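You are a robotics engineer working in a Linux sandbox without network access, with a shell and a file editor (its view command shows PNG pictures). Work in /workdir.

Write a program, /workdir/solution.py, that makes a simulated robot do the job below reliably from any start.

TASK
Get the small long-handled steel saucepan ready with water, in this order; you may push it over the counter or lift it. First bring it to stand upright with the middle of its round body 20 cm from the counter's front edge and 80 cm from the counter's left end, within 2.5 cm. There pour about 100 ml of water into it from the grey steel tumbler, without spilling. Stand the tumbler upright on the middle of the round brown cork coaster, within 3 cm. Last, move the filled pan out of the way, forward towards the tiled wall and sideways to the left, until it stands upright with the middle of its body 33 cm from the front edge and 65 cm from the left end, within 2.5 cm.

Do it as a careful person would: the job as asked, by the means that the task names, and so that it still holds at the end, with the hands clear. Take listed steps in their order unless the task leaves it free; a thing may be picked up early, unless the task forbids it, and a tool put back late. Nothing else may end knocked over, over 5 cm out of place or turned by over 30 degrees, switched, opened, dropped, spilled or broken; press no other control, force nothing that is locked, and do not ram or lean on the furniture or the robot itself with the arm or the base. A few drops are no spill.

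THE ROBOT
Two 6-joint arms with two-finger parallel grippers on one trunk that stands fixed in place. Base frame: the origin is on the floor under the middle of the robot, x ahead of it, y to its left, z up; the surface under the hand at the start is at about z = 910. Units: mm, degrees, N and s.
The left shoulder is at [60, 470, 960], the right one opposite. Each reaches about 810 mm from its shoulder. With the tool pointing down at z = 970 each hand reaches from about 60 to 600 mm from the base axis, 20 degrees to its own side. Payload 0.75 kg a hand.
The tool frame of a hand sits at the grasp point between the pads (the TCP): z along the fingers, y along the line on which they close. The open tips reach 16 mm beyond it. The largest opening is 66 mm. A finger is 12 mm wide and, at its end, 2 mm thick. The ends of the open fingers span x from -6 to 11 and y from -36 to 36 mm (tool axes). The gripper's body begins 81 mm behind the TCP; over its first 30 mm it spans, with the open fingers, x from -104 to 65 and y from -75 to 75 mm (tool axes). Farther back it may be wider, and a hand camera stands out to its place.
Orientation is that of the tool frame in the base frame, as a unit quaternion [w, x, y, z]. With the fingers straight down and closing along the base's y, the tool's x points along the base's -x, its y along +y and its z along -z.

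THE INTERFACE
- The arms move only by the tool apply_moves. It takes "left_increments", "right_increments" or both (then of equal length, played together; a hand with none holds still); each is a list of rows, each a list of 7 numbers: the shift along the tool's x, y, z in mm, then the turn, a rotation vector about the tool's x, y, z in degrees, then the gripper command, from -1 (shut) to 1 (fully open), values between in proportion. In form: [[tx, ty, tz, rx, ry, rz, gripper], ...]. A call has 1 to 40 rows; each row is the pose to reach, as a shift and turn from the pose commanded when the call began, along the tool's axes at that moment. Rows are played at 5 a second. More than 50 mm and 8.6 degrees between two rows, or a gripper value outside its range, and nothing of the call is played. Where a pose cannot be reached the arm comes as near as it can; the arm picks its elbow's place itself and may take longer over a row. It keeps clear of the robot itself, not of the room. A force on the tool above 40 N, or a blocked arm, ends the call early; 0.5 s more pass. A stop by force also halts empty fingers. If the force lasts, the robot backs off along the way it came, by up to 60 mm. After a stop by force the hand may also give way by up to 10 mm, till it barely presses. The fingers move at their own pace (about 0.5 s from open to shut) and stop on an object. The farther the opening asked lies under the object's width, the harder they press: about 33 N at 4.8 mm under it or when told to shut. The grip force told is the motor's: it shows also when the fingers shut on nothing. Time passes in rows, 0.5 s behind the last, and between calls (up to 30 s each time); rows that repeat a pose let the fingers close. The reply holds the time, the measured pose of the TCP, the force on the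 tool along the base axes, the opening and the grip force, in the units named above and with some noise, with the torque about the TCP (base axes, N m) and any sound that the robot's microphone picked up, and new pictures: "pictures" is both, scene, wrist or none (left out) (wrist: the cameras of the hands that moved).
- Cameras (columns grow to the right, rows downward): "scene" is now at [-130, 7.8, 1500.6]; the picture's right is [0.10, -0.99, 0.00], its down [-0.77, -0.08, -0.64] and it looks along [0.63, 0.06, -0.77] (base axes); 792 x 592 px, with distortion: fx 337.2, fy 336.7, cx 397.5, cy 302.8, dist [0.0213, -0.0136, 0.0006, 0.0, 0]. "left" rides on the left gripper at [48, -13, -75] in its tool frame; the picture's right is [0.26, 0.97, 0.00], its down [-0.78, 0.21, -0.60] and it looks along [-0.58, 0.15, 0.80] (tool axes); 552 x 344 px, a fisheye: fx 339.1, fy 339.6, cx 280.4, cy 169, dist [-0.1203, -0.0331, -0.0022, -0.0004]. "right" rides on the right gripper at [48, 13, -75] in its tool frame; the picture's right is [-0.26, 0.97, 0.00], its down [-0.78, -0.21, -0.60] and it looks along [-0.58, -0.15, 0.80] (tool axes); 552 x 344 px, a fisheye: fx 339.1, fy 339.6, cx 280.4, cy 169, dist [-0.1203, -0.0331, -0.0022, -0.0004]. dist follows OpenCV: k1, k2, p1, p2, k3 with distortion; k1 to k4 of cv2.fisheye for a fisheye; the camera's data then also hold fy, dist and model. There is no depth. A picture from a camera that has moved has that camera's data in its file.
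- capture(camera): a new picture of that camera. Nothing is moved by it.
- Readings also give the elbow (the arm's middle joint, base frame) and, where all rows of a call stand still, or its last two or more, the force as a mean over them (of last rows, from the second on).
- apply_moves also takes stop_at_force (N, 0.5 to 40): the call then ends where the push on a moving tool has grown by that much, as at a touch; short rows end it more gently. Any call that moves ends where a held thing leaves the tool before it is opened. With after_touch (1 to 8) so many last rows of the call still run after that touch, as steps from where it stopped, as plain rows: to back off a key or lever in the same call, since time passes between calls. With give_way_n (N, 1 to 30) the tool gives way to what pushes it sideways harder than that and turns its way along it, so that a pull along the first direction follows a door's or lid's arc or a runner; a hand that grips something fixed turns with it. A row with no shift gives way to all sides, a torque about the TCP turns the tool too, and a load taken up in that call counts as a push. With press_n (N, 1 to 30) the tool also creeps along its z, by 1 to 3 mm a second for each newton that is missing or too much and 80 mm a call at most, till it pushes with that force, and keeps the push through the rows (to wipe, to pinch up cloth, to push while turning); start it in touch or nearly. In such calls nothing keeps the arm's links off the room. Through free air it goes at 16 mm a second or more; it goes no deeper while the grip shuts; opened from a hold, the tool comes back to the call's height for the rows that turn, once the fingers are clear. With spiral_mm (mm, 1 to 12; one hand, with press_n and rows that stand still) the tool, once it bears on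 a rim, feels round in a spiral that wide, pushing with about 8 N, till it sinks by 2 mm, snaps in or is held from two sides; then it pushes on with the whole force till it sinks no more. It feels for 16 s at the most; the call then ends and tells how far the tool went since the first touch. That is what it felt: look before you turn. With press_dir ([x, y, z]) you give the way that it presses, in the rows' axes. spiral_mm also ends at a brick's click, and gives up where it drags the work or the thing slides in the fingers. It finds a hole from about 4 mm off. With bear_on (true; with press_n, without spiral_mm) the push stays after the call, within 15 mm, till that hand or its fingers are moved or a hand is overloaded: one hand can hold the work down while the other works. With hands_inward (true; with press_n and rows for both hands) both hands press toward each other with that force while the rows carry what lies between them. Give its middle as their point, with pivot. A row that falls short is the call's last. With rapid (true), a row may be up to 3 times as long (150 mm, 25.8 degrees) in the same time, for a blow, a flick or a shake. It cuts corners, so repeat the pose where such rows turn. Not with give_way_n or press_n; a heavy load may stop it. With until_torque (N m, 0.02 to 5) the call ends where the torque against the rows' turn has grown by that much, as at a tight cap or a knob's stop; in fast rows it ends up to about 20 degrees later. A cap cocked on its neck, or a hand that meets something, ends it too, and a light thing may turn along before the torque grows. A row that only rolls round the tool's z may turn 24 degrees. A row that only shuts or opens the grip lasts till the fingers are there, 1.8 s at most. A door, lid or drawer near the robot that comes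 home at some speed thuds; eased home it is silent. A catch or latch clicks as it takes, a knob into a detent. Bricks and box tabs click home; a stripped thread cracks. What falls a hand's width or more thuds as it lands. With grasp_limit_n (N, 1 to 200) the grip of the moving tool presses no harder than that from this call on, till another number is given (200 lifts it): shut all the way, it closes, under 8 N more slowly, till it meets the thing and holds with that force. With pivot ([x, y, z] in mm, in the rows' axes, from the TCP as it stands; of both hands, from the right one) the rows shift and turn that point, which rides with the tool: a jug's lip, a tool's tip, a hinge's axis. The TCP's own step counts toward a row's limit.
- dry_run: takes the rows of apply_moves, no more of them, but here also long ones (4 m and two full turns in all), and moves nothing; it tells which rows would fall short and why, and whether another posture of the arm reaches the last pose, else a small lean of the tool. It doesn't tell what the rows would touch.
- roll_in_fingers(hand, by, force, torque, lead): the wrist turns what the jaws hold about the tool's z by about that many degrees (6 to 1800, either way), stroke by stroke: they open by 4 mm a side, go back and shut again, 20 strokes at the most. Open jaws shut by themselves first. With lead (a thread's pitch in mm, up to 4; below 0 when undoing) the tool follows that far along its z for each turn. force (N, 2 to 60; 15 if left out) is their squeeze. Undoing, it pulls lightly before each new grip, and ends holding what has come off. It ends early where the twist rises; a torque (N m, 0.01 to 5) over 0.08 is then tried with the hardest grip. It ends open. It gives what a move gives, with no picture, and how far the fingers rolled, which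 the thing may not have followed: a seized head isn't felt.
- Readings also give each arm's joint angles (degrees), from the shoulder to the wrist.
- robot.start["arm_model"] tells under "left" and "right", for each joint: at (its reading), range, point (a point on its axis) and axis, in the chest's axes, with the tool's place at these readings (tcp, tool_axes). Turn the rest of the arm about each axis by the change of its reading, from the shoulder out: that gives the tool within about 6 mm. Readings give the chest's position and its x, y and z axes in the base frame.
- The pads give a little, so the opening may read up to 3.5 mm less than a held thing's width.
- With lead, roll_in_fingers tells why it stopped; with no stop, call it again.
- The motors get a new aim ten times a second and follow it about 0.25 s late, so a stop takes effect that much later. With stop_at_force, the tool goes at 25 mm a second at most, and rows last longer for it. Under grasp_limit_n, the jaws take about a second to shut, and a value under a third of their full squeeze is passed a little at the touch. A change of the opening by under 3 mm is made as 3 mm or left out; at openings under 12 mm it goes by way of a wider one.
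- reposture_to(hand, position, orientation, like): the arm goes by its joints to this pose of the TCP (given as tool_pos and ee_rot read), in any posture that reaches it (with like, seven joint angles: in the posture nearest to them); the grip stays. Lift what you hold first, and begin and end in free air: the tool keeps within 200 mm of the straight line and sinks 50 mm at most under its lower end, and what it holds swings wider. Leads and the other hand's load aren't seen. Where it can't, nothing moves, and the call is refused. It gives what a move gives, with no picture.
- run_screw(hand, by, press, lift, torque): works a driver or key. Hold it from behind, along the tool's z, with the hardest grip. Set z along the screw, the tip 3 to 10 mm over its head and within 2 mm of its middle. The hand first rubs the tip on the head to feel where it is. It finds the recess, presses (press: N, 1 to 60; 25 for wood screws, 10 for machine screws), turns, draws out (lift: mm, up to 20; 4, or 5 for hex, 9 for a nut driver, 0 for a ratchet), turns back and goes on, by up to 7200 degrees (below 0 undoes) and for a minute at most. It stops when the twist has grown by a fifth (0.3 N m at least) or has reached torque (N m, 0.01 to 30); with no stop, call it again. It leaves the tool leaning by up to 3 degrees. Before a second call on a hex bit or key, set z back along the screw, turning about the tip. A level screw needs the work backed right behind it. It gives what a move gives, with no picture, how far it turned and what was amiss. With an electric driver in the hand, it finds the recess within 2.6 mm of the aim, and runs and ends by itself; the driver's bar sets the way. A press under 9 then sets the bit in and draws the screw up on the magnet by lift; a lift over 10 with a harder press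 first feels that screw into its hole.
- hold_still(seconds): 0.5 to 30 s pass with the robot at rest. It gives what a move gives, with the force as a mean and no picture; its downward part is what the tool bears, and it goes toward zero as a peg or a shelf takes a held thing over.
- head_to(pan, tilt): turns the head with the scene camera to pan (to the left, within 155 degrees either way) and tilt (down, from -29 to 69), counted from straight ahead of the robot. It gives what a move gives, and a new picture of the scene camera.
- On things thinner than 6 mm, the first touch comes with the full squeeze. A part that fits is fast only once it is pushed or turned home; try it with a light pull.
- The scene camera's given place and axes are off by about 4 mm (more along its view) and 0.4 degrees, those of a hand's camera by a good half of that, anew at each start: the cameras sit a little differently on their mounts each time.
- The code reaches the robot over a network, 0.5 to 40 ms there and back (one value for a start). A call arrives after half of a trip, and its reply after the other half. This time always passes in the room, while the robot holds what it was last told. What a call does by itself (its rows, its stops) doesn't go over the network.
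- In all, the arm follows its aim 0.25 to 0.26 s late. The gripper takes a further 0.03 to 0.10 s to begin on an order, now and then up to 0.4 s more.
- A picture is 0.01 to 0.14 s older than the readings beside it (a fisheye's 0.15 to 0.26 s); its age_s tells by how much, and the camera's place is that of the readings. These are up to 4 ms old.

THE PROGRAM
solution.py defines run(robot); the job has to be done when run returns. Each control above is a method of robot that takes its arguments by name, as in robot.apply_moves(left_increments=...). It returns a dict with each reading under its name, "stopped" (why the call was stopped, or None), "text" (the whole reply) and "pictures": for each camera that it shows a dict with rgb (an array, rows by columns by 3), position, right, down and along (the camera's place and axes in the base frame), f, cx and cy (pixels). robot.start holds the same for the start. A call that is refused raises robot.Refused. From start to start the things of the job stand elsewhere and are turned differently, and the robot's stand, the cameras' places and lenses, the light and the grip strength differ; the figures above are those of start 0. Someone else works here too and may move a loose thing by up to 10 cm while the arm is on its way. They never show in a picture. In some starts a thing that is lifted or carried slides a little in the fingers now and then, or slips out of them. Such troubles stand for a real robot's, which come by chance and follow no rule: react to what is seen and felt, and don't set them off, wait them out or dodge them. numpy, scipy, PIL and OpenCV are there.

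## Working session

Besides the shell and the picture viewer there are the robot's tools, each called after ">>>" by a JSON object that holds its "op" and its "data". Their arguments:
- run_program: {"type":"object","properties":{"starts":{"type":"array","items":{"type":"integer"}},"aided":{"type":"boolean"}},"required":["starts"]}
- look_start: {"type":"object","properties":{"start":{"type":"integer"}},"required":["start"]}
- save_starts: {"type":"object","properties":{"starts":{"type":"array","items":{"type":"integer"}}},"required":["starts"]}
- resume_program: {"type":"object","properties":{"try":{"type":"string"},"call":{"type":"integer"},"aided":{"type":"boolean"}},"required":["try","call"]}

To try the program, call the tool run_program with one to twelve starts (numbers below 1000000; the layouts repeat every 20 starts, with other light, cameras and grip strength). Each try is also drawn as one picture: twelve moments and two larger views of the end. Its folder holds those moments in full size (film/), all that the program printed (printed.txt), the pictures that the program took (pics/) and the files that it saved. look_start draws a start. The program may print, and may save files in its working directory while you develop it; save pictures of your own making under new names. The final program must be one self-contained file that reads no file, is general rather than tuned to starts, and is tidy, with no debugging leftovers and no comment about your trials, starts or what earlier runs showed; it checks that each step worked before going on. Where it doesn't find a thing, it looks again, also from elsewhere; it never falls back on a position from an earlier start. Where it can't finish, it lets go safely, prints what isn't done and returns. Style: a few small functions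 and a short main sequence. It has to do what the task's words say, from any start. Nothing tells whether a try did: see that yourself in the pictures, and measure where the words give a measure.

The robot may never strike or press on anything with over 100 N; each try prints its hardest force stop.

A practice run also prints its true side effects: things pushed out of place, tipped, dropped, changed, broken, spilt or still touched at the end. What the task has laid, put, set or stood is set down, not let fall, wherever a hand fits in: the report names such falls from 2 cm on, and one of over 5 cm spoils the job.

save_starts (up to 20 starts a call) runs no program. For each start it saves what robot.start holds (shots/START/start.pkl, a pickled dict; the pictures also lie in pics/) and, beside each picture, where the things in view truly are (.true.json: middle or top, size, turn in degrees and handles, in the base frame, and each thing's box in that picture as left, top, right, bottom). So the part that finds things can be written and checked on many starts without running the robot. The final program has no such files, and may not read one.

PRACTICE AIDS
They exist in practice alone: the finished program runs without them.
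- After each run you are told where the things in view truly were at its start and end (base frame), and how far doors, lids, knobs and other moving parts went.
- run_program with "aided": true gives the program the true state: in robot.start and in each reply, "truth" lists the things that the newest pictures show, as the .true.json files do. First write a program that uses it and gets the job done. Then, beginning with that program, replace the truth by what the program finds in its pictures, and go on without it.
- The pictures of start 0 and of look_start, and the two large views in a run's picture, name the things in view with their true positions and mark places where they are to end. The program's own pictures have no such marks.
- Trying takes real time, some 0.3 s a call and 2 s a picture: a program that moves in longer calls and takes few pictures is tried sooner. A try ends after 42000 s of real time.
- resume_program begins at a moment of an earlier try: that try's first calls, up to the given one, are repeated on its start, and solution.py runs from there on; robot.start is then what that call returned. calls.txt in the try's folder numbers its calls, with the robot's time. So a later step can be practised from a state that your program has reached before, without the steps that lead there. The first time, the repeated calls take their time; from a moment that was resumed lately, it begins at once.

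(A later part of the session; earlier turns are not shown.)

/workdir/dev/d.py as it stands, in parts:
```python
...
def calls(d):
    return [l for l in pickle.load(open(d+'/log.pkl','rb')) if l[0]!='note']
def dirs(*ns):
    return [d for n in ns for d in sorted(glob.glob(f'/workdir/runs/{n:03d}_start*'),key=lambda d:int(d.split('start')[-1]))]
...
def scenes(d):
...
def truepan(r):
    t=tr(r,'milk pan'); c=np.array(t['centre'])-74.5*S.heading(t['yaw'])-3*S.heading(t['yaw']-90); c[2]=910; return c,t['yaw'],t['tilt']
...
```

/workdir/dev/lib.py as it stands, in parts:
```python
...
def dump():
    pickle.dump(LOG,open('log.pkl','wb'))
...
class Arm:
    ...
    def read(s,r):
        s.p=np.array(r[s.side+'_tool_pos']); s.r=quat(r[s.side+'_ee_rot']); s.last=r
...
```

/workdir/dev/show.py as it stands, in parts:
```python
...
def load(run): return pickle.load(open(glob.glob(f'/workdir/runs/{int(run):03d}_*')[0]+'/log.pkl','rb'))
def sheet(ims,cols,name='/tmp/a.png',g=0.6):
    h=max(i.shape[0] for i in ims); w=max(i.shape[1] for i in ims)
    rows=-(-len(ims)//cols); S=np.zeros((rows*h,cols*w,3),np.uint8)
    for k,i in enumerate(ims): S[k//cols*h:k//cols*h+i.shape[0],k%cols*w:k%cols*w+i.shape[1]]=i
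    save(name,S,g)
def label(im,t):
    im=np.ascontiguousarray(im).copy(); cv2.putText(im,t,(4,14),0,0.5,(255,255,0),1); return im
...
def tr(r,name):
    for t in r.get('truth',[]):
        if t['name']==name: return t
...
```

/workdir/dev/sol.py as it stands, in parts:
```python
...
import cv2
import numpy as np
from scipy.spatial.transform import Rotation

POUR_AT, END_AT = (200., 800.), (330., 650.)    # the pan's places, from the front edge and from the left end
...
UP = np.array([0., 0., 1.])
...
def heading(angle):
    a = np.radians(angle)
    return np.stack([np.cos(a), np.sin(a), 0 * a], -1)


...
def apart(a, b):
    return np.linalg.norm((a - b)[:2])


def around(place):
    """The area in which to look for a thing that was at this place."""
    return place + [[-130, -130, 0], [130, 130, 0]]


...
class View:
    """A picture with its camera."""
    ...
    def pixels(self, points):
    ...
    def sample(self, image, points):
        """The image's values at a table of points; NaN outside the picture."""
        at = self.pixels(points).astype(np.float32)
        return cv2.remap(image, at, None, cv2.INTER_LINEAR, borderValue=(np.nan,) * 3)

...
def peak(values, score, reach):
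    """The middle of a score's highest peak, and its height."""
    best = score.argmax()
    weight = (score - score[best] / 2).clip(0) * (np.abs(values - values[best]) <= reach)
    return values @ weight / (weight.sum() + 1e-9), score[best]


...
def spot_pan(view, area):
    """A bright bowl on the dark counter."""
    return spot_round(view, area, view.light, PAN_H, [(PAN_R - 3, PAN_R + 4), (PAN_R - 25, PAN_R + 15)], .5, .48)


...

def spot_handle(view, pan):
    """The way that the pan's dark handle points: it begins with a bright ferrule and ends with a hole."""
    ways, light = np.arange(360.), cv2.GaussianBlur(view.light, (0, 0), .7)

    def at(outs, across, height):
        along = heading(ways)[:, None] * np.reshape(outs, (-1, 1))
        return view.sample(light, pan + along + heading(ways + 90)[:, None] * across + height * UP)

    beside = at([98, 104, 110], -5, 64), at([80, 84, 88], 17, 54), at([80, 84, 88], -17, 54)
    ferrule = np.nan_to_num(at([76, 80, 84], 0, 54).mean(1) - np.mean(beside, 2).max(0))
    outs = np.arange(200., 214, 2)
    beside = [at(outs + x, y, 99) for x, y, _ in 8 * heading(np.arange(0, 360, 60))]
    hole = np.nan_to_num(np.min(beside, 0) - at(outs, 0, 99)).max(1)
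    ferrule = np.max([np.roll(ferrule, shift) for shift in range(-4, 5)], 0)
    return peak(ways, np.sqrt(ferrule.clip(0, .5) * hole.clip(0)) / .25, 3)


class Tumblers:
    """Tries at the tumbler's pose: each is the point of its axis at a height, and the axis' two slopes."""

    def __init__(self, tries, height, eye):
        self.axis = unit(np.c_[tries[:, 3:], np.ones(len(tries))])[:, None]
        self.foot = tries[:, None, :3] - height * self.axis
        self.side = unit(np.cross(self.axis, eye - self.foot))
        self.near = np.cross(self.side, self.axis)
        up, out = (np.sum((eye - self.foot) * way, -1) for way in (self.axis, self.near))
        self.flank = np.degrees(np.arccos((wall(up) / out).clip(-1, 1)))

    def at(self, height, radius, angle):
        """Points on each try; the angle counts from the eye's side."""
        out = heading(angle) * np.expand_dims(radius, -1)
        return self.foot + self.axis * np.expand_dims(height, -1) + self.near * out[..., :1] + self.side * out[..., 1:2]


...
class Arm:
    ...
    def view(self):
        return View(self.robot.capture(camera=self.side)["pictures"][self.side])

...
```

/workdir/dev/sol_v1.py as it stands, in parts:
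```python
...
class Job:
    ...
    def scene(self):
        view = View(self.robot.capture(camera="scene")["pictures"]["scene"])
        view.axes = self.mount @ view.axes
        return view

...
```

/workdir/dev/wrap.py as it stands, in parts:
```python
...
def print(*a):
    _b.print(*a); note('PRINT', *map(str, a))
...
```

```bash
cd /workdir/dev; python ev.py 19; grep -n "spot_handle" ../runs/019_start208/out.txt | head -5; sed -n 18,48p ../runs/019_start208/out.txt | cut -c1-220; grep -n -B3 -A8 "spot_handle" ../runs/019_start200/out.txt | cut -c1-200 | head -80
```

```text
147 corner [ 7. -8.] pan1 [  3. -10.] pan2 [ 1. -7.] cup [12.  0.] lean [4, 5, 4] ml [143, 63, 38] = 105 tilt [67, 72] F34 cor2.18 tum1.39 out1.75 pan1.62 han1.86 lev1.12 coa1.91
        Trouble: the tumbler has slid in the fingers
        Trouble: the tumbler has slid in the fingers
200 corner [-3.  3.] pan1 [-4.  4.] pan2 [-5.  2.] cup [11.  2.] lean [6, 2, 2, 2] ml [132, 135, 41, 27] = 105 tilt [70, 72] F29 cor2.24 tum1.58 out1.71 pan1.57 han0.93 lev1.16 coa1.44
        Trouble: the tumbler has slid in the fingers
         57 !!left hand out of reach, approached as far as the arm can: row 23 (ro
         58 !!left hand out of reach, approached as far as the arm can: row 1 (row
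         59 !!left hand out of reach, approached as far as the arm can: row 1 (row
         60 !!left hand out of reach, approached as far as the arm can: row 1 (row
        Trouble: the left hand can't get to [ 560.  275. 1085.]
        Trouble: the tumbler has slid in the fingers
        Trouble: the tumbler has slid in the fingers
201 corner [ 1. -4.] pan1 [ 0. -5.] pan2 [ 0. -3.] cup [ 0. -1.] lean [2, 2, 2, 1, 1, 3] ml [142, 50, 51, 58, 55, 34] = 108 tilt [67, 68, 72] F31 cor2.32 tum1.72 out1.81 pan1.83 han1.88 lev1.12 coa1.71
        Trouble: the tumbler has slid in the fingers
        Trouble: the tumbler has slid in the fingers
        Trouble: the tumbler has slid in the fingers
202 corner [ 5. -2.] pan1 [-5. -2.] pan2 [-1. -1.] cup [5. 1.] lean [3, 3, 1] ml [151, 67, 52] = 99 tilt [64, 69] F30 cor2.31 tum1.83 out2.40 pan1.77 han1.66 lev1.31 coa1.81
204 corner [ 5. -1.] pan1 [3. 0.] pan2 [ 5. -2.] cup [ 3. -1.] lean [2, 1, 1] ml [155, 74, 57] = 98 tilt [63, 68] F25 cor2.11 tum1.62 out1.94 pan1.66 han2.17 lev1.24 coa1.80
205 corner [1. 2.] pan1 [ 2. -4.] pan2 [ 4. -3.] cup [ 2. -5.] lean [3, 2] ml [143, 46] = 97 tilt [67] F32 cor2.18 tum1.59 out1.32 pan1.83 han1.52 lev1.29 coa1.71
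        Trouble: the pan has moved
207 corner [-2. -6.] pan1 [-4. -3.] pan2 [-3. -9.] cup [11. -6.] lean [4, 3, 4] ml [153, 61, 51] = 102 tilt [64, 65] F28 cor2.29 tum1.54 out2.02 pan1.61 han1.80 lev1.18 coa1.84
        Trouble: the pan has moved
208 corner [-1. -3.] pan1 [] pan2 [-174.   -4.] cup [-218.   65.] lean [] ml [] = [] tilt [] F33 cor2.40 tum1.81 out1.69 pan1.89 han1.42
         24 !!left hand out of reach, approached as far as the arm can: row 24 (ro
         25 !!left hand out of reach, approached as far as the arm can: row 2 (row
         26 !!left hand out of reach, approached as far as the arm can: row 2 (row
         27 !!left hand out of reach, approached as far as the arm can: row 2 (row
        Trouble: the left hand can't get to [ 572.  153. 1085.]
         33 !!left hand out of reach, approached as far as the arm can: row 24 (ro
         34 !!left hand out of reach, approached as far as the arm can: row 2 (row
         35 !!left hand out of reach, approached as far as the arm can: row 2 (row
211 corner [2. 0.] pan1 [-2.  4.] pan2 [2. 2.] cup [17.  3.] lean [4, 3, 2] ml [136, 64, 35] = 101 tilt [68, 77] F34 cor2.87 tum1.61 out2.23 pan1.79 han2.01 lev1.30 coa1.94
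213 corner [3. 2.] pan1 [2. 2.] pan2 [-4.  4.] cup [21.  7.] lean [1, 0, 1] ml [132, 43, 37] = 95 tilt [69, 72] F39 cor2.69 tum1.12 out1.52 pan1.70 han1.90 lev1.22 coa1.84
217 corner [-4.  5.] pan1 [1. 7.] pan2 [0. 2.] cup [0. 6.] lean [6, 5, 5] ml [158, 100, 53] = 105 tilt [63, 74] F27 cor2.34 tum1.44 out2.31 pan1.58 han1.61 lev1.23 coa1.69
218 corner [ 4. 18.] pan1 [-10.   8.] pan2 [-10.  10.] cup [1. 1.] lean [3, 4, 5, 4, 3] ml [149, 80, 80, 57, 48] = 101 tilt [65, 72, 73] F33 cor2.19 tum1.24 out1.84 pan1.64 han1.83 lev1.33 coa1.79
         81 STOP stopped in row 4 (right hand): the force on the tool passed its l
         82 STOP stopped in row 4 (right hand): the force on the tool passed its l
         83 STOP stopped in row 5 (right hand): the force on the tool passed its l
        Trouble: the right hand can't get to [ 541.  123. 1067.]
         86 !!right hand out of reach, approached as far as the arm can: row 4 (ro
         87 !!right hand out of reach, approached as far as the arm can: row 2 (ro
         88 !!right hand out of reach, approached as far as the arm can: row 2 (ro
         89 !!right hand out of reach, approached as far as the arm can: row 2 (ro
38:   ## spot_handle 2.3 1.56
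54:   ## spot_handle 2.3 1.6
70:   ## spot_handle 2.3 1.57
86:   ## spot_handle 2.4 1.47
102:   ## spot_handle 2.3 1.52
 12 apply t=22 r n=7 p=[409,-106,942] q=[40,11,122,127,22,-138] F=14 op=66.0
 13 apply t=24 r n=5 p=[422,-82,945] q=[41,14,116,126,19,-136] F=14 op=66.0
 14 captu right P=[386,146,959] y90 t0 T=[458,-72,957] t0 M=[565,-240,913]
   ## sight_outline [445.3 -49.8 947.7  -2.1   0.8] 1.82
 15 apply t=26 r n=7 p=[446,-49,948] q=[42,20,107,117,17,-126] F=16 op=66.0
 16 apply t=28 r n=6 p=[447,-48,948] q=[42,20,106,117,16,-127] F=10 op=58.6
 17 apply t=31 r n=14 p=[449,-46,1064] q=[42,12,93,42,23,-48] F=13 op=58.6
 18 apply t=33 r n=4 p=[447,-50,1096] q=[42,9,92,40,23,-46] F=11 op=58.6
 19 captu right P=[386,146,959] y90 t0 T=[454,-62,1110] t2 M=[565,-240,913]
   ## sight_outline [ 2.1  1.7 -0.1  0.   1.7] 1.72
   ## seat [2. 0. 2.] 0
 20 apply t=39 r n=23 p=[438,-471,1098] q=[-11,-27,130,54,26,-59] F=10 op=58.6
 21 captu right P=[386,146,959] y90 t0 T=[436,-486,1111] t6 M=[565,-240,913]
   ## sight_outline [ 1.3  2.7 -0.5 -0.6  1.7] 1.9
   ## seat [1. 0. 1.] -1
   ## >slide_pan (200.0, 800.0)
 22 head_ P=[386,146,959] y90 t0 T=[436,-486,1111] t6 M=[565,-240,913]
   ## spot_pan [384.  145.2 910. ] 1.89
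   ## >take_handle [384.  145.2 910. ]
 23 head_ P=[386,146,959] y90 t0 T=[436,-486,1111] t6 M=[565,-240,913]
   ## spot_handle 2.3 1.56
 24 apply t=48 l n=40 p=[460,267,1116] q=[20,33,32,21,125,-82] F=32 op=66.0 !!left hand out of reach, approached as far as the arm can: row 24 (row 24: joint 5 at its end (1 is at the shoulder); short by 16.0 mm and 6.0 
 25 apply t=49 l n=15 p=[462,265,1114] q=[20,34,31,21,126,-84] F=16 op=66.0 !!left hand out of reach, approached as far as the arm can: row 2 (row 2: joint 5 at its end (1 is at the shoulder); short by 6.0 mm and 2.0 deg
 26 apply t=50 l n=15 p=[463,264,1113] q=[20,34,31,21,126,-85] F=16 op=66.0 !!left hand out of reach, approached as far as the arm can: row 2 (row 2: joint 5 at its end (1 is at the shoulder); short by 6.0 mm and 2.0 deg
 27 apply t=50 l n=15 p=[464,262,1112] q=[20,35,30,21,126,-86] F=31 op=66.0 !!left hand out of reach, approached as far as the arm can: row 2 (row 2: joint 5 at its end (1 is at the shoulder); short by 6.0 mm and 2.0 deg
   ## PRINT Trouble: the left hand can't get to [ 572.  153. 1085.]
 28 apply t=56 l n=27 p=[264,471,1169] q=[-1,-25,93,1,112,-2] F=9 op=66.0
 29 apply t=58 r n=4 p=[436,-470,1093] q=[-9,-28,130,47,24,-54] F=10 op=58.5
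 30 captu right P=[386,146,959] y90 t0 T=[435,-483,1106] t3 M=[565,-240,913]
   ## sight_outline [ 1.3  2.8  0.2 -0.   1.4] 1.86
   ## seat [1. 0. 2.] 0
83-   ## spot_pan [439.8 129.5 910. ] 1.86
84-   ## >take_handle [439.8 129.5 910. ]
85- 55 head_ P=[441,128,959] y90 t0 T=[439,-471,1116] t6 M=[595,-35,913]
86:   ## spot_handle 50.2 0.94
87- 56 head_ P=[441,128,959] y90 t0 T=[439,-471,1117] t6 M=[595,-35,913]
88:   ## spot_handle 50.3 1.16
89- 57 apply t=102 l n=30 p=[523,298,1096] q=[12,45,14,26,125,-86] F=10 op=66.0 !!left hand out of reach, approached as far as the arm can: row 23 (row 23: joint 5 at its end (1 is at the shoulder); s
90- 58 apply t=103 l n=5 p=[524,298,1093] q=[12,46,14,27,125,-87] F=2 op=66.0 !!left hand out of reach, approached as far as the arm can: row 1 (row 1: joint 5 at its end (1 is at the shoulder); short
91- 59 apply t=104 l n=5 p=[524,297,1093] q=[12,46,14,27,125,-87] F=3 op=66.0 !!left hand out of reach, approached as far as the arm can: row 1 (row 1: joint 5 at its end (1 is at the shoulder); short
92- 60 apply t=105 l n=5 p=[525,296,1089] q=[12,46,15,27,125,-88] F=7 op=66.0 !!left hand out of reach, approached as far as the arm can: row 1 (row 1: joint 5 at its end (1 is at the shoulder); short
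93-   ## PRINT Trouble: the left hand can't get to [ 560.  275. 1085.]
94- 61 apply t=110 l n=27 p=[262,472,1168] q=[-1,-26,94,1,112,-2] F=14 op=66.0
95- 62 apply t=112 r n=4 p=[437,-472,1090] q=[-8,-26,126,32,29,-39] F=14 op=58.1
96- 63 captu right P=[441,128,959] y90 t0 T=[440,-472,1103] t3 M=[595,-35,913]
--
101-   ## spot_pan [439.6 129.6 910. ] 1.85
102-   ## >take_handle [439.6 129.6 910. ]
103- 65 head_ P=[441,128,959] y90 t0 T=[441,-471,1104] t3 M=[595,-35,913]
104:   ## spot_handle 49.1 0.93
105- 66 head_ P=[441,128,959] y90 t0 T=[441,-471,1104] t3 M=[595,-35,913]
106:   ## spot_handle 90.0 0.99
107- 67 head_ P=[441,128,959] y90 t0 T=[441,-471,1104] t3 M=[595,-35,913]
108:   ## spot_handle 90.0 1.58
109- 68 apply t=123 l n=22 p=[437,321,1088] q=[10,4,83,24,88,-79] F=16 op=66.0
110- 69 head_ P=[441,128,959] y90 t0 T=[441,-471,1105] t3 M=[595,-35,913]
111-   ## spot_pan [439.9 129.4 910. ] 1.82
112- 70 apply t=126 l n=4 p=[440,295,1036] q=[14,6,90,25,78,-81] F=7 op=66.0
113- 71 head_ P=[441,128,959] y90 t0 T=[441,-471,1105] t3 M=[595,-35,913]
114-   ## spot_pan [439.8 129.5 910. ] 1.81
115- 72 apply t=128 l n=4 p=[440,281,1006] q=[15,8,94,25,72,-82] F=6 op=66.0
116- 73 head_ P=[441,128,959] y90 t0 T=[442,-471,1105] t3 M=[595,-35,913]
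--
393-   ## spot_pan [474.9  54.1 910. ] 1.77
394-   ## >take_handle [474.9  54.1 910. ]
395-241 head_ P=[476,54,959] y137 t0 T=[606,-33,963] t0 M=[595,-35,913]
396:   ## spot_handle 136.7 2.07
397-242 apply t=459 l n=13 p=[336,186,1085] q=[47,-9,99,-2,66,4] F=13 op=66.0
398-243 head_ P=[476,54,959] y137 t0 T=[606,-33,963] t0 M=[595,-35,913]
399-   ## spot_pan [474.8  54.1 910. ] 1.79
400-244 apply t=461 l n=4 p=[356,163,1036] q=[47,-3,102,-2,56,4] F=7 op=66.0
401-245 head_ P=[476,54,959] y137 t0 T=[606,-33,963] t0 M=[595,-35,913]
402-   ## spot_pan [474.8  54.2 910. ] 1.79
403-246 apply t=463 l n=4 p=[364,158,1008] q=[46,0,104,-1,51,3] F=7 op=66.0
404-247 head_ P=[476,54,959] y137 t0 T=[606,-33,963] t0 M=[595,-35,913]
```

```bash
cd /workdir/dev; cat > h1.py <<'E'
from d import *
ims=[]
for run,s,idx in ((19,208,[23]),(19,200,[55,56,67])):
    d=f'/workdir/runs/{run:03d}_start{s}'
    for i,v,r,last in scenes(d):
        if i in idx:
            c,y,_=truepan(r); u=v.pixels(c+[0,0,60]).astype(int)
            im=v.rgb.astype(np.uint8)[max(u[1]-100,0):u[1]+60,u[0]-140:u[0]+60]
            ims.append(label(cv2.resize(im,None,fx=3.5,fy=3.5,interpolation=cv2.INTER_CUBIC),f'{s} {i}'))
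sheet(ims,2)
E
python h1.py
```

```text
(no output)
```

View /tmp/a.png

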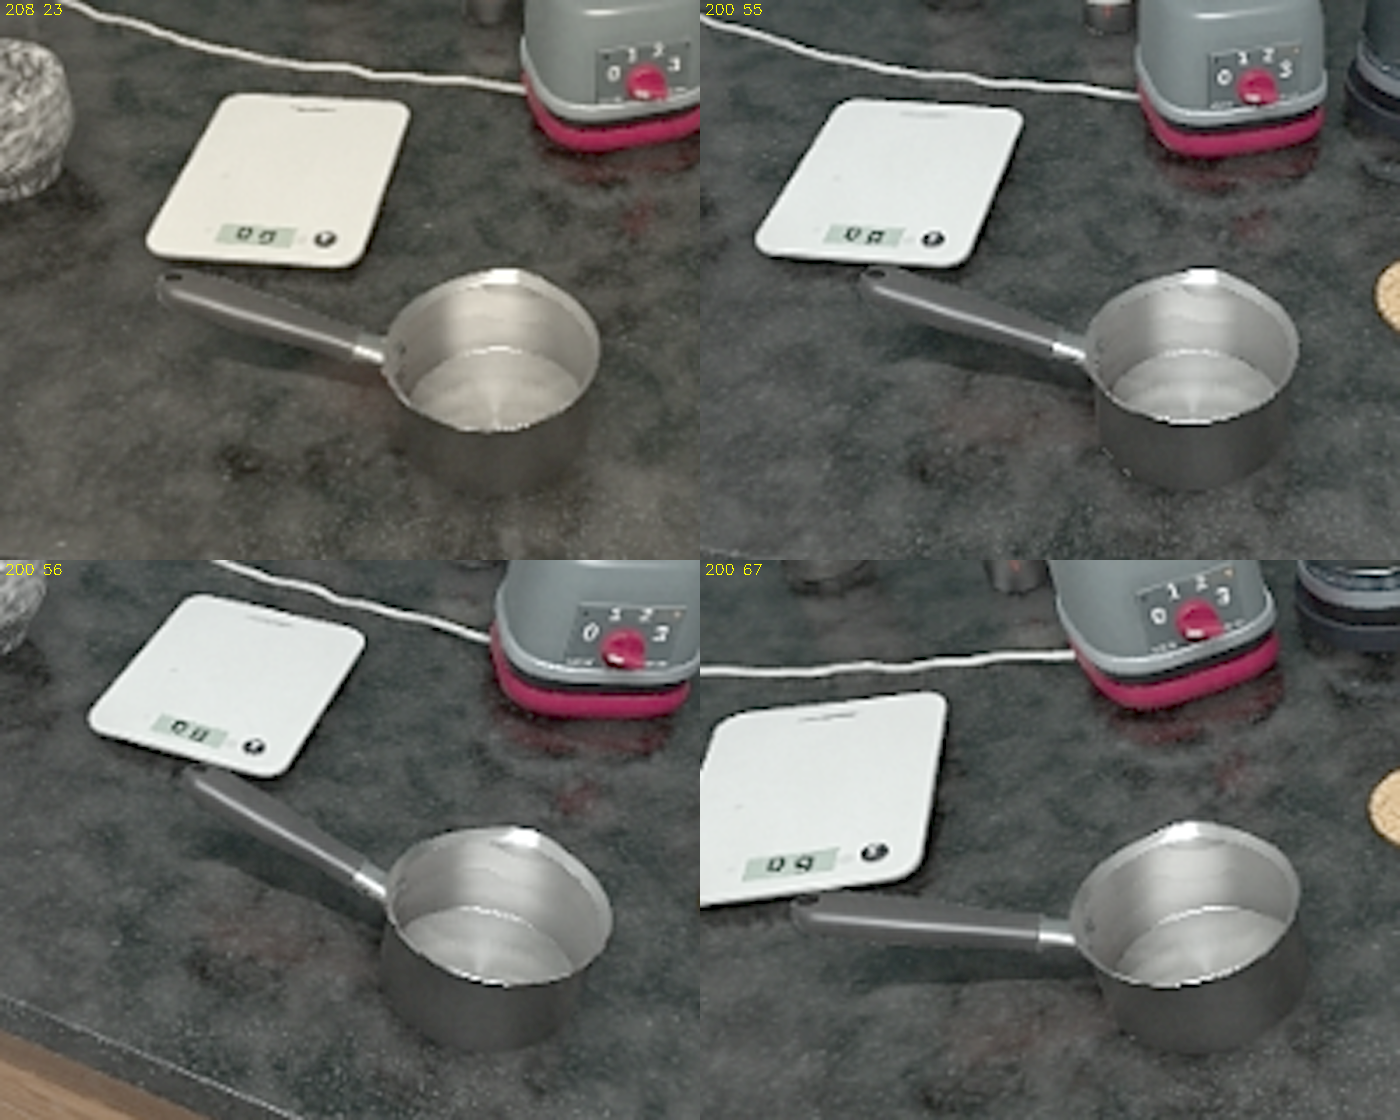

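```bash
cd /workdir/dev; ls; ls ../shots | wc -l; cat > hb.py <<'E'
from d import *
import json,os
def collect():
    B=[]
    for d in dirs(*range(10,20)):
        if not os.path.exists(d+'/log.pkl'): continue
        seen=set()
        try:
          L=calls(d)
          for i,v,r,last in scenes(d):
            if not tr(r,'milk pan'): continue
            c,y,t=truepan(r)
            if t>2 or np.linalg.norm(np.array(last['left_tool_pos'])-[260,470,1170])>60: continue
            key=(tuple((c/15).round()),round(y/5),L[i][1].get('pan'))
            if key in seen: continue
            seen.add(key)
            p,cl=S.spot_pan(v,S.around(c))
            if cl<1 or S.apart(p,c)>25: continue
            pic=dict(r['pictures']['scene']); pic['right'],pic['down'],pic['along']=v.axes
            B.append((d.split('/')[-1]+f':{i}',pic,p,y))
        except Exception as e: print(d,e)
    return B
if __name__=='__main__':
    B=collect(); pickle.dump(B,open('/tmp/hb.pkl','wb')); print(len(B)); print(sorted(set(round(b[3]) for b in B)))
E
time python hb.py; python - <<'E'
import json,glob
o={}
for f in glob.glob('/workdir/shots/*/pics/*scene.true.json'):
    s=int(f.split('/')[3]); T=json.load(open(f))
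    T=T if isinstance(T,list) else T.get('things',T)
    for t in T:
        if t['name']=='milk pan': o[s]=round(t['yaw'])
print(sorted(o.items()))
E
```

```text
c1.py
c2.py
c3.py
cam.py
d.py
e1.py
e2.py
e3.py
e4.py
e5.py
ev.py
exp1.py
f1.py
f2.py
g1.py
g10.py
g11.py
g12.py
g2.py
g3.py
g4.py
g5.py
g6.py
g7.py
g8.py
g9.py
h1.py
h2.py
ih.py
ih2.py
inhand.py
inhand2.py
kin.py
layouts.py
lib.py
manh.py
o1.py
o2.py
o3.py
o4.py
s1.py
sb.py
seat.py
seat2.py
seat3.py
seat4.py
seats.py
show.py
sol.py
sol_v1.py
sol_v2.py
t1.py
t2.py
t3.py
t4.py
t5.py
t6.py
t7.py
t8.py
tt.py
v1.py
v3.py
vis.py
vis2.py
wrap.py
wrap2.py
x1.py
x2.py
20
/workdir/runs/013_start4 Ran out of input
/workdir/runs/013_start12 Ran out of input
/workdir/runs/013_start17 Ran out of input
209
[86, 87, 88, 89, 90, 91, 92, 117, 118, 122, 123, 124, 125, 126, 127, 128, 129, 130, 131, 132, 133, 134, 135, 136, 137, 138, 139, 140, 141, 142, 143, 144, 145, 146, 147, 148, 149, 150, 151, 152, 153, 154, 155, 156, 158, 159, 160, 161, 162, 163]
[(0, 90), (1, 90), (2, 90), (3, 90), (4, 90), (5, 90), (6, 90), (7, 90), (8, 90), (9, 90), (10, 90), (11, 90), (12, 90), (13, 90), (14, 90), (15, 90), (16, 90), (17, 90), (18, 90), (19, 90)]
real	0m34.622s
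user	0m29.013s
sys	0m4.928s
```

```bash
cd /workdir/dev; cat > hb2.py <<'E'
from d import *
from sol import heading,UP,peak
B=pickle.load(open('/tmp/hb.pkl','rb'))
ways=np.arange(360.)
def parts(view,pan):
    light=cv2.GaussianBlur(view.light,(0,0),.7)
    def at(outs, across, height, image=light):
        along = heading(ways)[:, None] * np.reshape(outs, (-1, 1))
        return view.sample(image, pan + along + heading(ways + 90)[:, None] * across + np.reshape(height,(-1,1)) * UP)
    beside = at([98, 104, 110], -5, 64), at([80, 84, 88], 17, 54), at([80, 84, 88], -17, 54)
    ferrule = np.nan_to_num(at([76, 80, 84], 0, 54).mean(1) - np.mean(beside, 2).max(0))
    outs = np.arange(200., 214, 2)
    beside = [at(outs + x, y, 99) for x, y, _ in 8 * heading(np.arange(0, 360, 60))]
    hole = np.nan_to_num(np.min(beside, 0) - at(outs, 0, 99)).max(1)
    ferrule = np.max([np.roll(ferrule, shift) for shift in range(-4, 5)], 0)
    outs=np.arange(105.,195,3); h=np.interp(outs,[80,207],[56,99])
    strip=np.array([at(outs,a,h) for a in range(-8,9,2)])
    rough=np.nan_to_num(np.abs(np.diff(strip,2,axis=2)),nan=1).mean((0,2))
    rough1=np.nan_to_num(np.abs(np.diff(strip,1,axis=2)),nan=1).mean((0,2))
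    tone=np.nan_to_num(strip).mean((0,2))
    return ferrule,hole,rough,rough1,tone,strip.std(2).mean(0)
if __name__=='__main__':
    P=[parts(S.View(b[1]),b[2]) for b in B]; pickle.dump(P,open('/tmp/hp.pkl','wb'))
    for k,n in enumerate('ferrule hole rough rough1 tone sd'.split()):
        T=[];O=[]
        for b,p in zip(B,P):
            near=np.abs((ways-b[3]+180)%360-180)
            T.append(p[k][near<=3].max() if k<2 else p[k][near<=1].min()); O+=list(p[k][near>10])
        print(n,np.round(np.nanpercentile(T,[0,5,50,95,100])*100,1),np.round(np.nanpercentile(O,[0,1,5,50,95,99,100])*100,1))
E
python hb2.py
```

```text
ferrule [ 28.1  34.5  54.2 105.8 111.6] [-176.7  -58.3  -32.7   -1.5   26.7   40.3  148.6]
hole [-4.1 18.7 49.6 70.6 84.4] [-174.4  -53.1  -24.8   -4.     7.4   16.4   57.1]
rough [0.6 0.8 1.6 2.6 5.4] [ 0.1  0.9  1.7  4.5 11.4 16.2 25.6]
rough1 [0.7 0.8 1.4 2.  7.5] [ 0.1  1.9  2.6  4.7 12.7 16.  22.4]
tone [387.2 395.1 412.6 434.5 448.2] [317.7 346.5 361.4 390.  499.8 539.1 555.4]
sd [ 2.7  3.   4.5  8.4 37.7] [ 0.4  5.6  7.5 14.5 67.1 81.1 93.5]
```

```bash
cd /workdir/dev; cat > hb3.py <<'E'
from d import *
from sol import peak
B=pickle.load(open('/tmp/hb.pkl','rb')); P=pickle.load(open('/tmp/hp.pkl','rb')); ways=np.arange(360.)
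def test(name,f,show=0):
    R=[]
    for b,p in zip(B,P):
        s=np.nan_to_num(f(*p)); near=np.abs((ways-b[3]+180)%360-180)
        w,c=peak(ways,s,3)
        R.append((s[near<=3].max(),s[near>6].max(),w-b[3],b[0],ways[near>6][s[near>6].argmax()],b[3]))
    t=np.array([r[0] for r in R]); o=np.array([r[1] for r in R]); e=np.array([r[2] for r in R])
    print(name,'true',np.round(np.percentile(t,[0,1,3,10,50])*100),'false',np.round(np.percentile(o,[50,90,97,99,100])*100),'wrong',(np.abs(e)>4).sum(),'err',np.percentile(np.abs(e),[50,95]))
    if show:
        for r in sorted(R,key=lambda r:r[0]-r[1])[:show]: print('   ',r[3],round(r[0],2),round(r[1],2),r[4],r[5])
old=lambda f,h,r,r1,t,sd: np.sqrt(f.clip(0,.5)*h.clip(0))/.25
test('old',old,6)
for a in (.02,.025):
  for pw in (1,2):
    test(f'r1 {a} {pw}',lambda f,h,r,r1,t,sd: old(f,h,r,r1,t,sd)*(a/r1).clip(0,1)**pw)
for a in (.06,.08):
  for pw in (1,2):
    test(f'sd {a} {pw}',lambda f,h,r,r1,t,sd: old(f,h,r,r1,t,sd)*(a/sd).clip(0,1)**pw)
test('sum',lambda f,h,r,r1,t,sd: np.cbrt(f.clip(0,.5)*h.clip(0.03,.5)*(.02/r1).clip(0,1)**3)/.4,8)
test('sumsd',lambda f,h,r,r1,t,sd: np.cbrt(f.clip(0,.5)*h.clip(0.03,.5)*(.06/sd).clip(0,1)**3)/.4,8)
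E
python hb3.py
```

```text
old true [  0.  60.  98. 134. 189.] false [ 76. 103. 123. 139. 157.] wrong 7 err [0.3 3.3]
    019_start200:56 0.0 1.02 52.0 90.0
    010_start11:77 0.0 0.83 134.0 118.0
    019_start208:3 0.96 1.57 2.0 90.0
    019_start200:3 0.59 0.94 51.0 90.0
    016_start28:3 0.82 0.96 2.0 90.0
    014_start13:122 1.08 1.21 141.0 148.0
r1 0.02 1 true [  0.  51.  93. 134. 189.] false [ 37.  61.  79.  96. 100.] wrong 3 err [0.3 0.8]
r1 0.02 2 true [  0.  17.  93. 134. 186.] false [25. 53. 69. 75. 93.] wrong 3 err [0.3 0.9]
r1 0.025 1 true [  0.  59.  93. 134. 189.] false [ 45.  71.  91. 105. 124.] wrong 5 err [0.3 0.9]
r1 0.025 2 true [  0.  24.  93. 134. 189.] false [ 34.  65.  80. 100. 112.] wrong 4 err [0.3 0.9]
sd 0.06 1 true [  0.  31.  82. 114. 173.] false [ 40.  64.  90. 105. 128.] wrong 5 err [0.3 1. ]
sd 0.06 2 true [  0.   8.  53.  91. 165.] false [ 28.  59.  85. 102. 118.] wrong 4 err [0.2 1. ]
sd 0.08 1 true [  0.  40.  93. 118. 187.] false [ 50.  78. 100. 136. 140.] wrong 6 err [0.3 0.9]
sd 0.08 2 true [  0.  12.  89. 118. 187.] false [ 44.  73.  92. 131. 139.] wrong 5 err [0.3 1. ]
sum true [ 36.  62.  95. 120. 147.] false [56. 67. 79. 89. 96.] wrong 2 err [0.4 0.7]
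    010_start7:74 0.36 0.49 329.0 162.0
    010_start11:77 0.37 0.4 12.0 118.0
    019_start200:56 0.62 0.6 97.0 90.0
    019_start200:3 0.7 0.68 97.0 90.0
    019_start208:3 0.97 0.68 2.0 90.0
    019_start200:67 1.05 0.69 98.0 90.0
    015_start20:3 1.09 0.72 97.0 90.0
    016_start28:3 0.87 0.49 3.0 90.0
sumsd true [ 21.  55.  74. 101. 138.] false [ 57.  69.  91. 101. 114.] wrong 4 err [0.4 1.1]
    010_start7:74 0.21 0.47 109.0 162.0
    010_start11:77 0.35 0.58 12.0 118.0
    019_start200:56 0.55 0.56 97.0 90.0
    019_start200:3 0.63 0.62 97.0 90.0
    016_start28:3 0.72 0.55 3.0 90.0
    010_start5:3 1.15 0.94 97.0 90.0
    015_start25:3 1.37 1.14 98.0 90.0
    018_start25:3 1.37 1.14 98.0 90.0
```

```bash
cd /workdir/dev; cat >> hb3.py <<'E'
print()
for lo in (.05,.1,.15,.2):
  for a,pw in ((.015,1),(.015,2),(.02,1),(.02,2)):
    test(f'add {lo} {a} {pw}',lambda f,h,r,r1,t,sd: np.sqrt(f.clip(0,.5)*(lo+h.clip(0,.4)))*(a/r1).clip(0,1)**pw/.25)
test(f'add',lambda f,h,r,r1,t,sd: np.sqrt(f.clip(0,.5)*(.1+h.clip(0,.4)))*(.018/r1).clip(0,1)**2/.25,8)
E
python hb3.py | tail -26; cat > h1.py <<'E'
from d import *
B=pickle.load(open('/tmp/hb.pkl','rb'))
ims=[]
for b in B:
    if b[0] in ('010_start7:74','010_start11:77','016_start28:3','010_start5:3','015_start25:3','014_start13:122'):
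            v=S.View(b[1]); u=v.pixels(b[2]+[0,0,60]).astype(int)
            im=v.rgb.astype(np.uint8)[max(u[1]-60,0):u[1]+100,u[0]-140:u[0]+60]
            ims.append(label(cv2.resize(im,None,fx=2.5,fy=2.5,interpolation=cv2.INTER_CUBIC),b[0]))
sheet(ims,3)
E
python h1.py
```

```text
add 0.05 0.015 1 true [ 27.  61.  99. 125. 167.] false [49. 63. 73. 88. 94.] wrong 2 err [0.4 0.7]
add 0.05 0.015 2 true [  6.  57.  76. 105. 158.] false [38. 59. 67. 79. 92.] wrong 1 err [0.4 0.8]
add 0.05 0.02 1 true [ 36.  65. 106. 136. 183.] false [ 59.  80.  95. 109. 113.] wrong 3 err [0.4 0.7]
add 0.05 0.02 2 true [ 11.  65. 106. 135. 182.] false [ 54.  74.  82.  95. 111.] wrong 2 err [0.4 0.7]
add 0.1 0.015 1 true [ 32.  85. 110. 135. 177.] false [ 66.  86.  89. 101. 112.] wrong 2 err [0.4 0.9]
add 0.1 0.015 2 true [  6.  69.  83. 114. 167.] false [ 50.  83.  89.  94. 111.] wrong 1 err [0.4 0.9]
add 0.1 0.02 1 true [ 42.  91. 122. 145. 193.] false [ 79.  97. 111. 118. 127.] wrong 3 err [0.4 0.8]
add 0.1 0.02 2 true [ 11.  91. 122. 145. 193.] false [ 72.  92. 100. 114. 126.] wrong 1 err [0.4 0.8]
add 0.15 0.015 1 true [ 33. 103. 119. 143. 186.] false [ 78. 101. 110. 112. 128.] wrong 1 err [0.4 1. ]
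add 0.15 0.015 2 true [  7.  77.  94. 122. 177.] false [ 61. 101. 110. 110. 126.] wrong 1 err [0.4 1.1]
add 0.15 0.02 1 true [ 44. 110. 133. 157. 203.] false [ 94. 111. 126. 130. 140.] wrong 2 err [0.4 1.1]
add 0.15 0.02 2 true [ 12. 110. 133. 154. 203.] false [ 86. 110. 118. 130. 140.] wrong 1 err [0.4 1.1]
add 0.2 0.015 1 true [ 35. 113. 129. 152. 194.] false [ 90. 117. 126. 127. 143.] wrong 1 err [0.4 1.1]
add 0.2 0.015 2 true [  7.  84. 103. 129. 186.] false [ 70. 116. 126. 126. 140.] wrong 1 err [0.4 1.2]
add 0.2 0.02 1 true [ 46. 126. 142. 168. 212.] false [108. 126. 135. 143. 153.] wrong 1 err [0.4 1.1]
add 0.2 0.02 2 true [ 12. 126. 142. 164. 212.] false [ 97. 126. 133. 141. 153.] wrong 1 err [0.4 1.2]
add true [  9.  90. 111. 140. 189.] false [ 66.  89.  93. 113. 117.] wrong 1 err [0.4 0.9]
    010_start7:74 0.09 0.29 91.0 162.0
    010_start11:77 0.29 0.2 12.0 118.0
    019_start200:56 0.89 0.72 97.0 90.0
    019_start200:3 1.07 0.68 97.0 90.0
    019_start205:123 1.09 0.58 159.0 152.0
    018_start83:146 1.31 0.77 150.0 143.0
    014_start6:123 1.13 0.56 153.0 146.0
    016_start28:3 0.98 0.41 97.0 90.0
```

View /tmp/a.png

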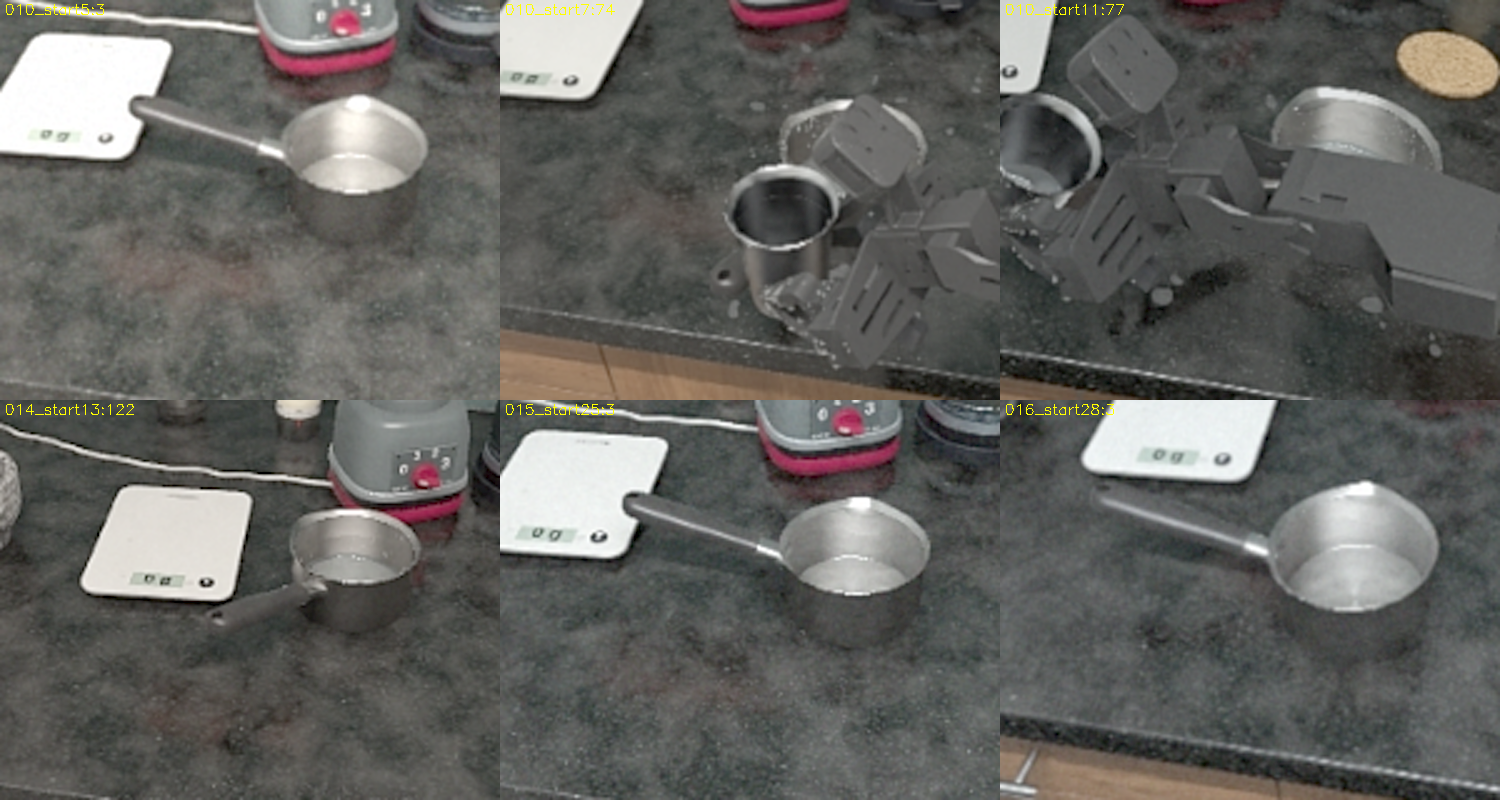

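```bash
cd /workdir/dev; python - <<'E'
s=open('sol.py').read()
a=s.index('def spot_handle'); b=s.index('class Tumblers')
s=s[:a]+'''def spot_handle(view, pan):
    """The way that the pan's dark handle points: it begins with a bright ferrule, runs on evenly and has a hole."""
    ways, light = np.arange(40., 240), cv2.GaussianBlur(view.light, (0, 0), .7)

    def at(outs, across, height):
        along = heading(ways)[:, None] * np.reshape(outs, (-1, 1))
        return view.sample(light, pan + along + heading(ways + 90)[:, None] * across + np.reshape(height, (-1, 1)) * UP)

    beside = at([98, 104, 110], -5, 64), at([80, 84, 88], 17, 54), at([80, 84, 88], -17, 54)
    ferrule = maximum_filter1d(np.nan_to_num(at([76, 80, 84], 0, 54).mean(1) - np.mean(beside, 2).max(0)), 9)
    outs = np.arange(105., 195, 3)
    uneven = np.abs(np.diff([at(outs, across, 29 + .34 * outs) for across in range(-8, 9, 2)])).mean((0, 2))
    outs = np.arange(200., 214, 2)
    beside = [at(outs + x, y, 99) for x, y, _ in 8 * heading(np.arange(0, 360, 60))]
    hole = np.nan_to_num(np.min(beside, 0) - at(outs, 0, 99)).max(1)
    score = np.sqrt(ferrule.clip(0, .5) * (.1 + hole.clip(0, .4))) / np.maximum(uneven / .018, 1) ** 2
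    return peak(ways, np.nan_to_num(score) / .2, 3)


'''+s[b:]
s=s.replace("import numpy as np\n","import numpy as np\nfrom scipy.ndimage import maximum_filter1d\n",1)
open('sol.py','w').write(s)
E
cat > hb4.py <<'E'
from d import *
B=pickle.load(open('/tmp/hb.pkl','rb'))
R=[(b[0],*S.spot_handle(S.View(b[1]),b[2]),b[3]) for b in B]
for r in sorted(R,key=lambda r:r[2])[:8]: print(r)
print(np.percentile([abs(r[1]-r[3]) for r in R if r[2]>1],[50,95,100]))
# with the pan's place off by a few mm
rng=np.random.default_rng(0)
R=[(b[0],*S.spot_handle(S.View(b[1]),b[2]+np.r_[rng.normal(0,2,2),0]),b[3]) for b in B]
print(np.percentile([abs(r[1]-r[3]) for r in R if r[2]>1],[50,95,100]),np.mean([r[2]>1 for r in R]))
E
python hb4.py; grep -n "" ../runs/019_start218/out.txt | sed -n 98,175p | cut -c1-230
```

```text
('010_start7:74', np.float64(91.17515230599597), np.float64(0.35803989176413603), 162.0)
('010_start11:77', np.float64(116.35530661354225), np.float64(0.3853861067291915), 118.0)
('019_start200:56', np.float64(91.17182428900587), np.float64(1.1180339887498947), 90.0)
('016_start28:3', np.float64(90.82329213227302), np.float64(1.2117018817606524), 90.0)
('019_start200:3', np.float64(90.53843513240261), np.float64(1.336937144991377), 90.0)
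('019_start205:123', np.float64(152.46958330415703), np.float64(1.3617709950067474), 152.0)
('014_start6:123', np.float64(146.75095947370096), np.float64(1.4072920813436656), 146.0)
('014_start10:3', np.float64(89.640954932253), np.float64(1.4137027689266128), 90.0)
[0.4 0.9 1.6]
[0.5 1.5 3. ] 0.9904306220095693
98: 61 captu left P=[471,160,959] y144 t0 T=[249,160,1101] t3 M=[555,6,913]
99:   ## sight_level 58.7 1.34
100:   ## <gauge 149.28679953458555
101:   ## >tip [478.6 167.3 910. ] 64.89674481716403
102: 62 apply t=110 r n=17 p=[530,115,1114] q=[55,49,31,-34,28,20] F=33 op=57.5
103: 63 captu right P=[471,160,959] y144 t0 T=[540,105,1119] t16 M=[555,6,913]
104:   ## sight_outline [-4.4  0.3  5.6  1.3  0.6] 1.88
105:   ## seat [-4.  0.  4.] 1
106: 64 apply t=113 r n=4 p=[536,116,1078] q=[55,50,36,-42,25,27] F=6 op=57.5
107: 65 apply t=114 r n=4 p=[534,118,1069] q=[56,50,37,-43,25,28] F=17 op=57.5
108: 66 head_ P=[471,160,959] y144 t0 T=[544,107,1074] t17 M=[555,6,913]
109:   ## spot_pan [478.4 167.5 910. ] 1.86
110: 67 apply t=122 r n=32 p=[534,119,1044] q=[56,51,41,-49,22,-18] F=14 op=57.4
111: 68 hold_ t=124 r n=0 p=[534,119,1044] q=[56,51,41,-49,22,-18] F=11 op=57.4
112: 69 apply t=127 r n=13 p=[531,118,1099] q=[56,50,31,-36,29,18] F=9 op=55.3
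113:   ## <tip 64.58222230456008
114:   ## >gauge
115: 70 apply t=131 r n=16 p=[239,173,1068] q=[75,28,68,-1,22,1] F=27 op=55.3
116: 71 apply t=132 r n=4 p=[235,169,1087] q=[75,26,68,0,23,-1] F=10 op=55.3
117: 72 captu right P=[471,160,959] y144 t0 T=[246,154,1098] t3 M=[555,6,913]
118:   ## sight_outline [-10.5  -0.2   8.7  -0.1   0.2] 2.87
119:   ## seat [-10.   0.  12.] 0
120: 73 apply t=135 r n=4 p=[236,171,1105] q=[75,26,66,0,24,0] F=13 op=55.3
121: 74 apply t=136 r n=4 p=[236,174,1093] q=[75,27,66,1,24,-1] F=14 op=55.3
122: 75 apply t=138 r n=4 p=[238,175,1084] q=[75,28,66,0,25,0] F=19 op=55.3
123: 76 apply t=139 l n=4 p=[208,214,1252] q=[60,-3,54,0,124,0] F=11 op=65.9
124: 77 hold_ t=140 r n=0 p=[238,176,1084] q=[75,28,65,0,24,0] F=15 op=55.3
125: 78 captu left P=[471,160,959] y144 t0 T=[249,161,1095] t4 M=[555,6,913]
126:   ## sight_level 34.2 1.35
127:   ## <gauge 79.65240599354178
128:   ## >tip [478.6 167.3 910. ] 72.19503819061906
129: 79 apply t=145 r n=17 p=[540,126,1081] q=[55,58,18,-30,33,15] F=20 op=55.3
130: 80 captu right P=[471,160,959] y144 t0 T=[541,111,1087] t16 M=[555,6,913]
131:   ## sight_outline [-11.3  -0.1   9.5   0.6  -0.3] 2.34
132:   ## seat [-11.   0.  11.] 1
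133: 81 apply t=147 r n=4 p=[545,127,1013] q=[55,59,28,-37,28,22] F=22 op=55.3 STOP stopped in row 4 (right hand): the force on the tool passed its limit at 40 N (the readings are from after the
134: 82 apply t=148 r n=4 p=[546,126,1007] q=[55,59,29,-38,28,23] F=18 op=55.3 STOP stopped in row 4 (right hand): the force on the tool passed its limit at 40 N (the readings are from after the
135: 83 apply t=150 r n=5 p=[544,125,1029] q=[55,57,30,-39,27,23] F=5 op=55.3 STOP stopped in row 5 (right hand): the force on the tool passed its limit at 40 N (the readings are from after the
136: 84 apply t=151 r n=4 p=[543,126,1027] q=[55,57,29,-37,28,22] F=11 op=55.3
137:   ## PRINT Trouble: the right hand can't get to [ 541.  123. 1067.]
138: 85 apply t=154 l n=15 p=[261,471,1169] q=[-1,-26,94,1,112,-1] F=9 op=65.9
139: 86 apply t=156 r n=6 p=[539,121,1096] q=[55,59,14,-28,37,10] F=8 op=54.8 !!right hand out of reach, approached as far as the arm can: row 4 (row 4: the arm is stretched; short by 8.0 mm and 0.0 degrees)
140: 87 apply t=157 r n=4 p=[537,121,1096] q=[55,58,15,-27,37,10] F=13 op=54.7 !!right hand out of reach, approached as far as the arm can: row 2 (row 2: the arm is stretched; short by 7.0 mm and 1.0 degrees)
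141: 88 apply t=158 r n=4 p=[538,122,1088] q=[55,58,17,-28,36,11] F=8 op=54.7 !!right hand out of reach, approached as far as the arm can: row 2 (row 2: the arm is stretched; short by 8.0 mm and 1.0 degrees)
142: 89 apply t=159 r n=4 p=[537,121,1090] q=[55,58,17,-28,36,11] F=17 op=54.7 !!right hand out of reach, approached as far as the arm can: row 2 (row 2: the arm is stretched; short by 5.0 mm and 1.0 degrees)
143: 90 captu right P=[471,160,959] y144 t0 T=[536,105,1099] t17 M=[555,6,913]
144:   ## sight_outline [-12.2  -0.3  11.3  -1.5  -0.6] 2.72
145:   ## seat [-12.   0.  14.] -1
146: 91 apply t=161 r n=31 p=[542,122,1031] q=[55,58,25,-30,33,14] F=29 op=54.2 STOP stopped in row 4 (right hand): the force on the tool passed its limit at 50 N (the readings are from after the
147: 92 apply t=168 r n=31 p=[453,-468,1069] q=[-8,-22,130,52,22,-59] F=11 op=54.2
148: 93 apply t=169 r n=4 p=[449,-469,1076] q=[-8,-24,130,46,22,-53] F=11 op=54.2
149: 94 captu right P=[470,158,959] y142 t0 T=[444,-470,1094] t5 M=[555,6,913]
150:   ## sight_outline [-14.3   0.2  13.3  -6.2  -0.2] 2.81
151:   ## seat [-14.   0.  15.] -6
152: 95 apply t=176 r n=25 p=[399,-3,1080] q=[49,12,87,28,30,-37] F=19 op=54.2
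153:   ## >set_down [393.7 -12.3 910. ]
154: 96 captu right P=[470,158,959] y142 t0 T=[402,-17,1100] t3 M=[555,6,913]
155:   ## sight_outline [-13.3  -0.3  12.8  -5.7  -0.4] 2.72
156:   ## seat [-13.   0.  16.] -6
157: 97 apply t=181 r n=18 p=[382,2,960] q=[50,19,102,80,16,-90] F=5 op=54.2
158: 98 captu right P=[470,158,959] y142 t0 T=[386,-11,984] t4 M=[555,6,913]
159:   ## sight_outline [-13.5  -0.4  13.5  -5.3  -0.6] 3.32
160:   ## seat [-13.   0.  16.] -5
161: 99 apply t=184 r n=4 p=[378,-2,951] q=[50,19,104,82,16,-93] F=2 op=54.2
162:100 apply t=185 r n=2 p=[379,-1,948] q=[50,19,104,85,16,-95] F=5 op=54.2
163:101 apply t=186 r n=2 p=[379,-1,943] q=[50,20,104,88,15,-98] F=4 op=54.2
164:102 apply t=187 r n=2 p=[379,-1,938] q=[50,20,104,91,15,-101] F=5 op=54.2
165:103 apply t=188 r n=2 p=[379,-1,933] q=[50,21,105,94,15,-105] F=5 op=54.2
166:104 apply t=188 r n=2 p=[380,-1,933] q=[50,21,105,97,16,-108] F=7 op=54.2
167:105 apply t=189 r n=2 p=[380,0,932] q=[50,21,105,100,16,-111] F=10 op=54.1
168:106 apply t=190 r n=2 p=[380,0,932] q=[50,21,105,96,15,-108] F=3 op=54.1
169:107 apply t=193 r n=6 p=[380,0,933] q=[50,21,105,96,15,-108] F=3 op=66.0
170:108 apply t=196 r n=12 p=[350,-78,981] q=[46,4,118,77,20,-89] F=17 op=66.0
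171:109 apply t=200 r n=20 p=[253,-474,1172] q=[-3,-27,94,2,112,-2] F=15 op=66.0
172:   ## PRINT Trouble: the tumbler has slid in the fingers
173:   ## >take_tumbler
174:110 head_ P=[470,158,959] y142 t0 T=[383,-11,957] t0 M=[555,6,913]
175:   ## spot_tumbler [386.4  -6.2 910. ] 1.24
```

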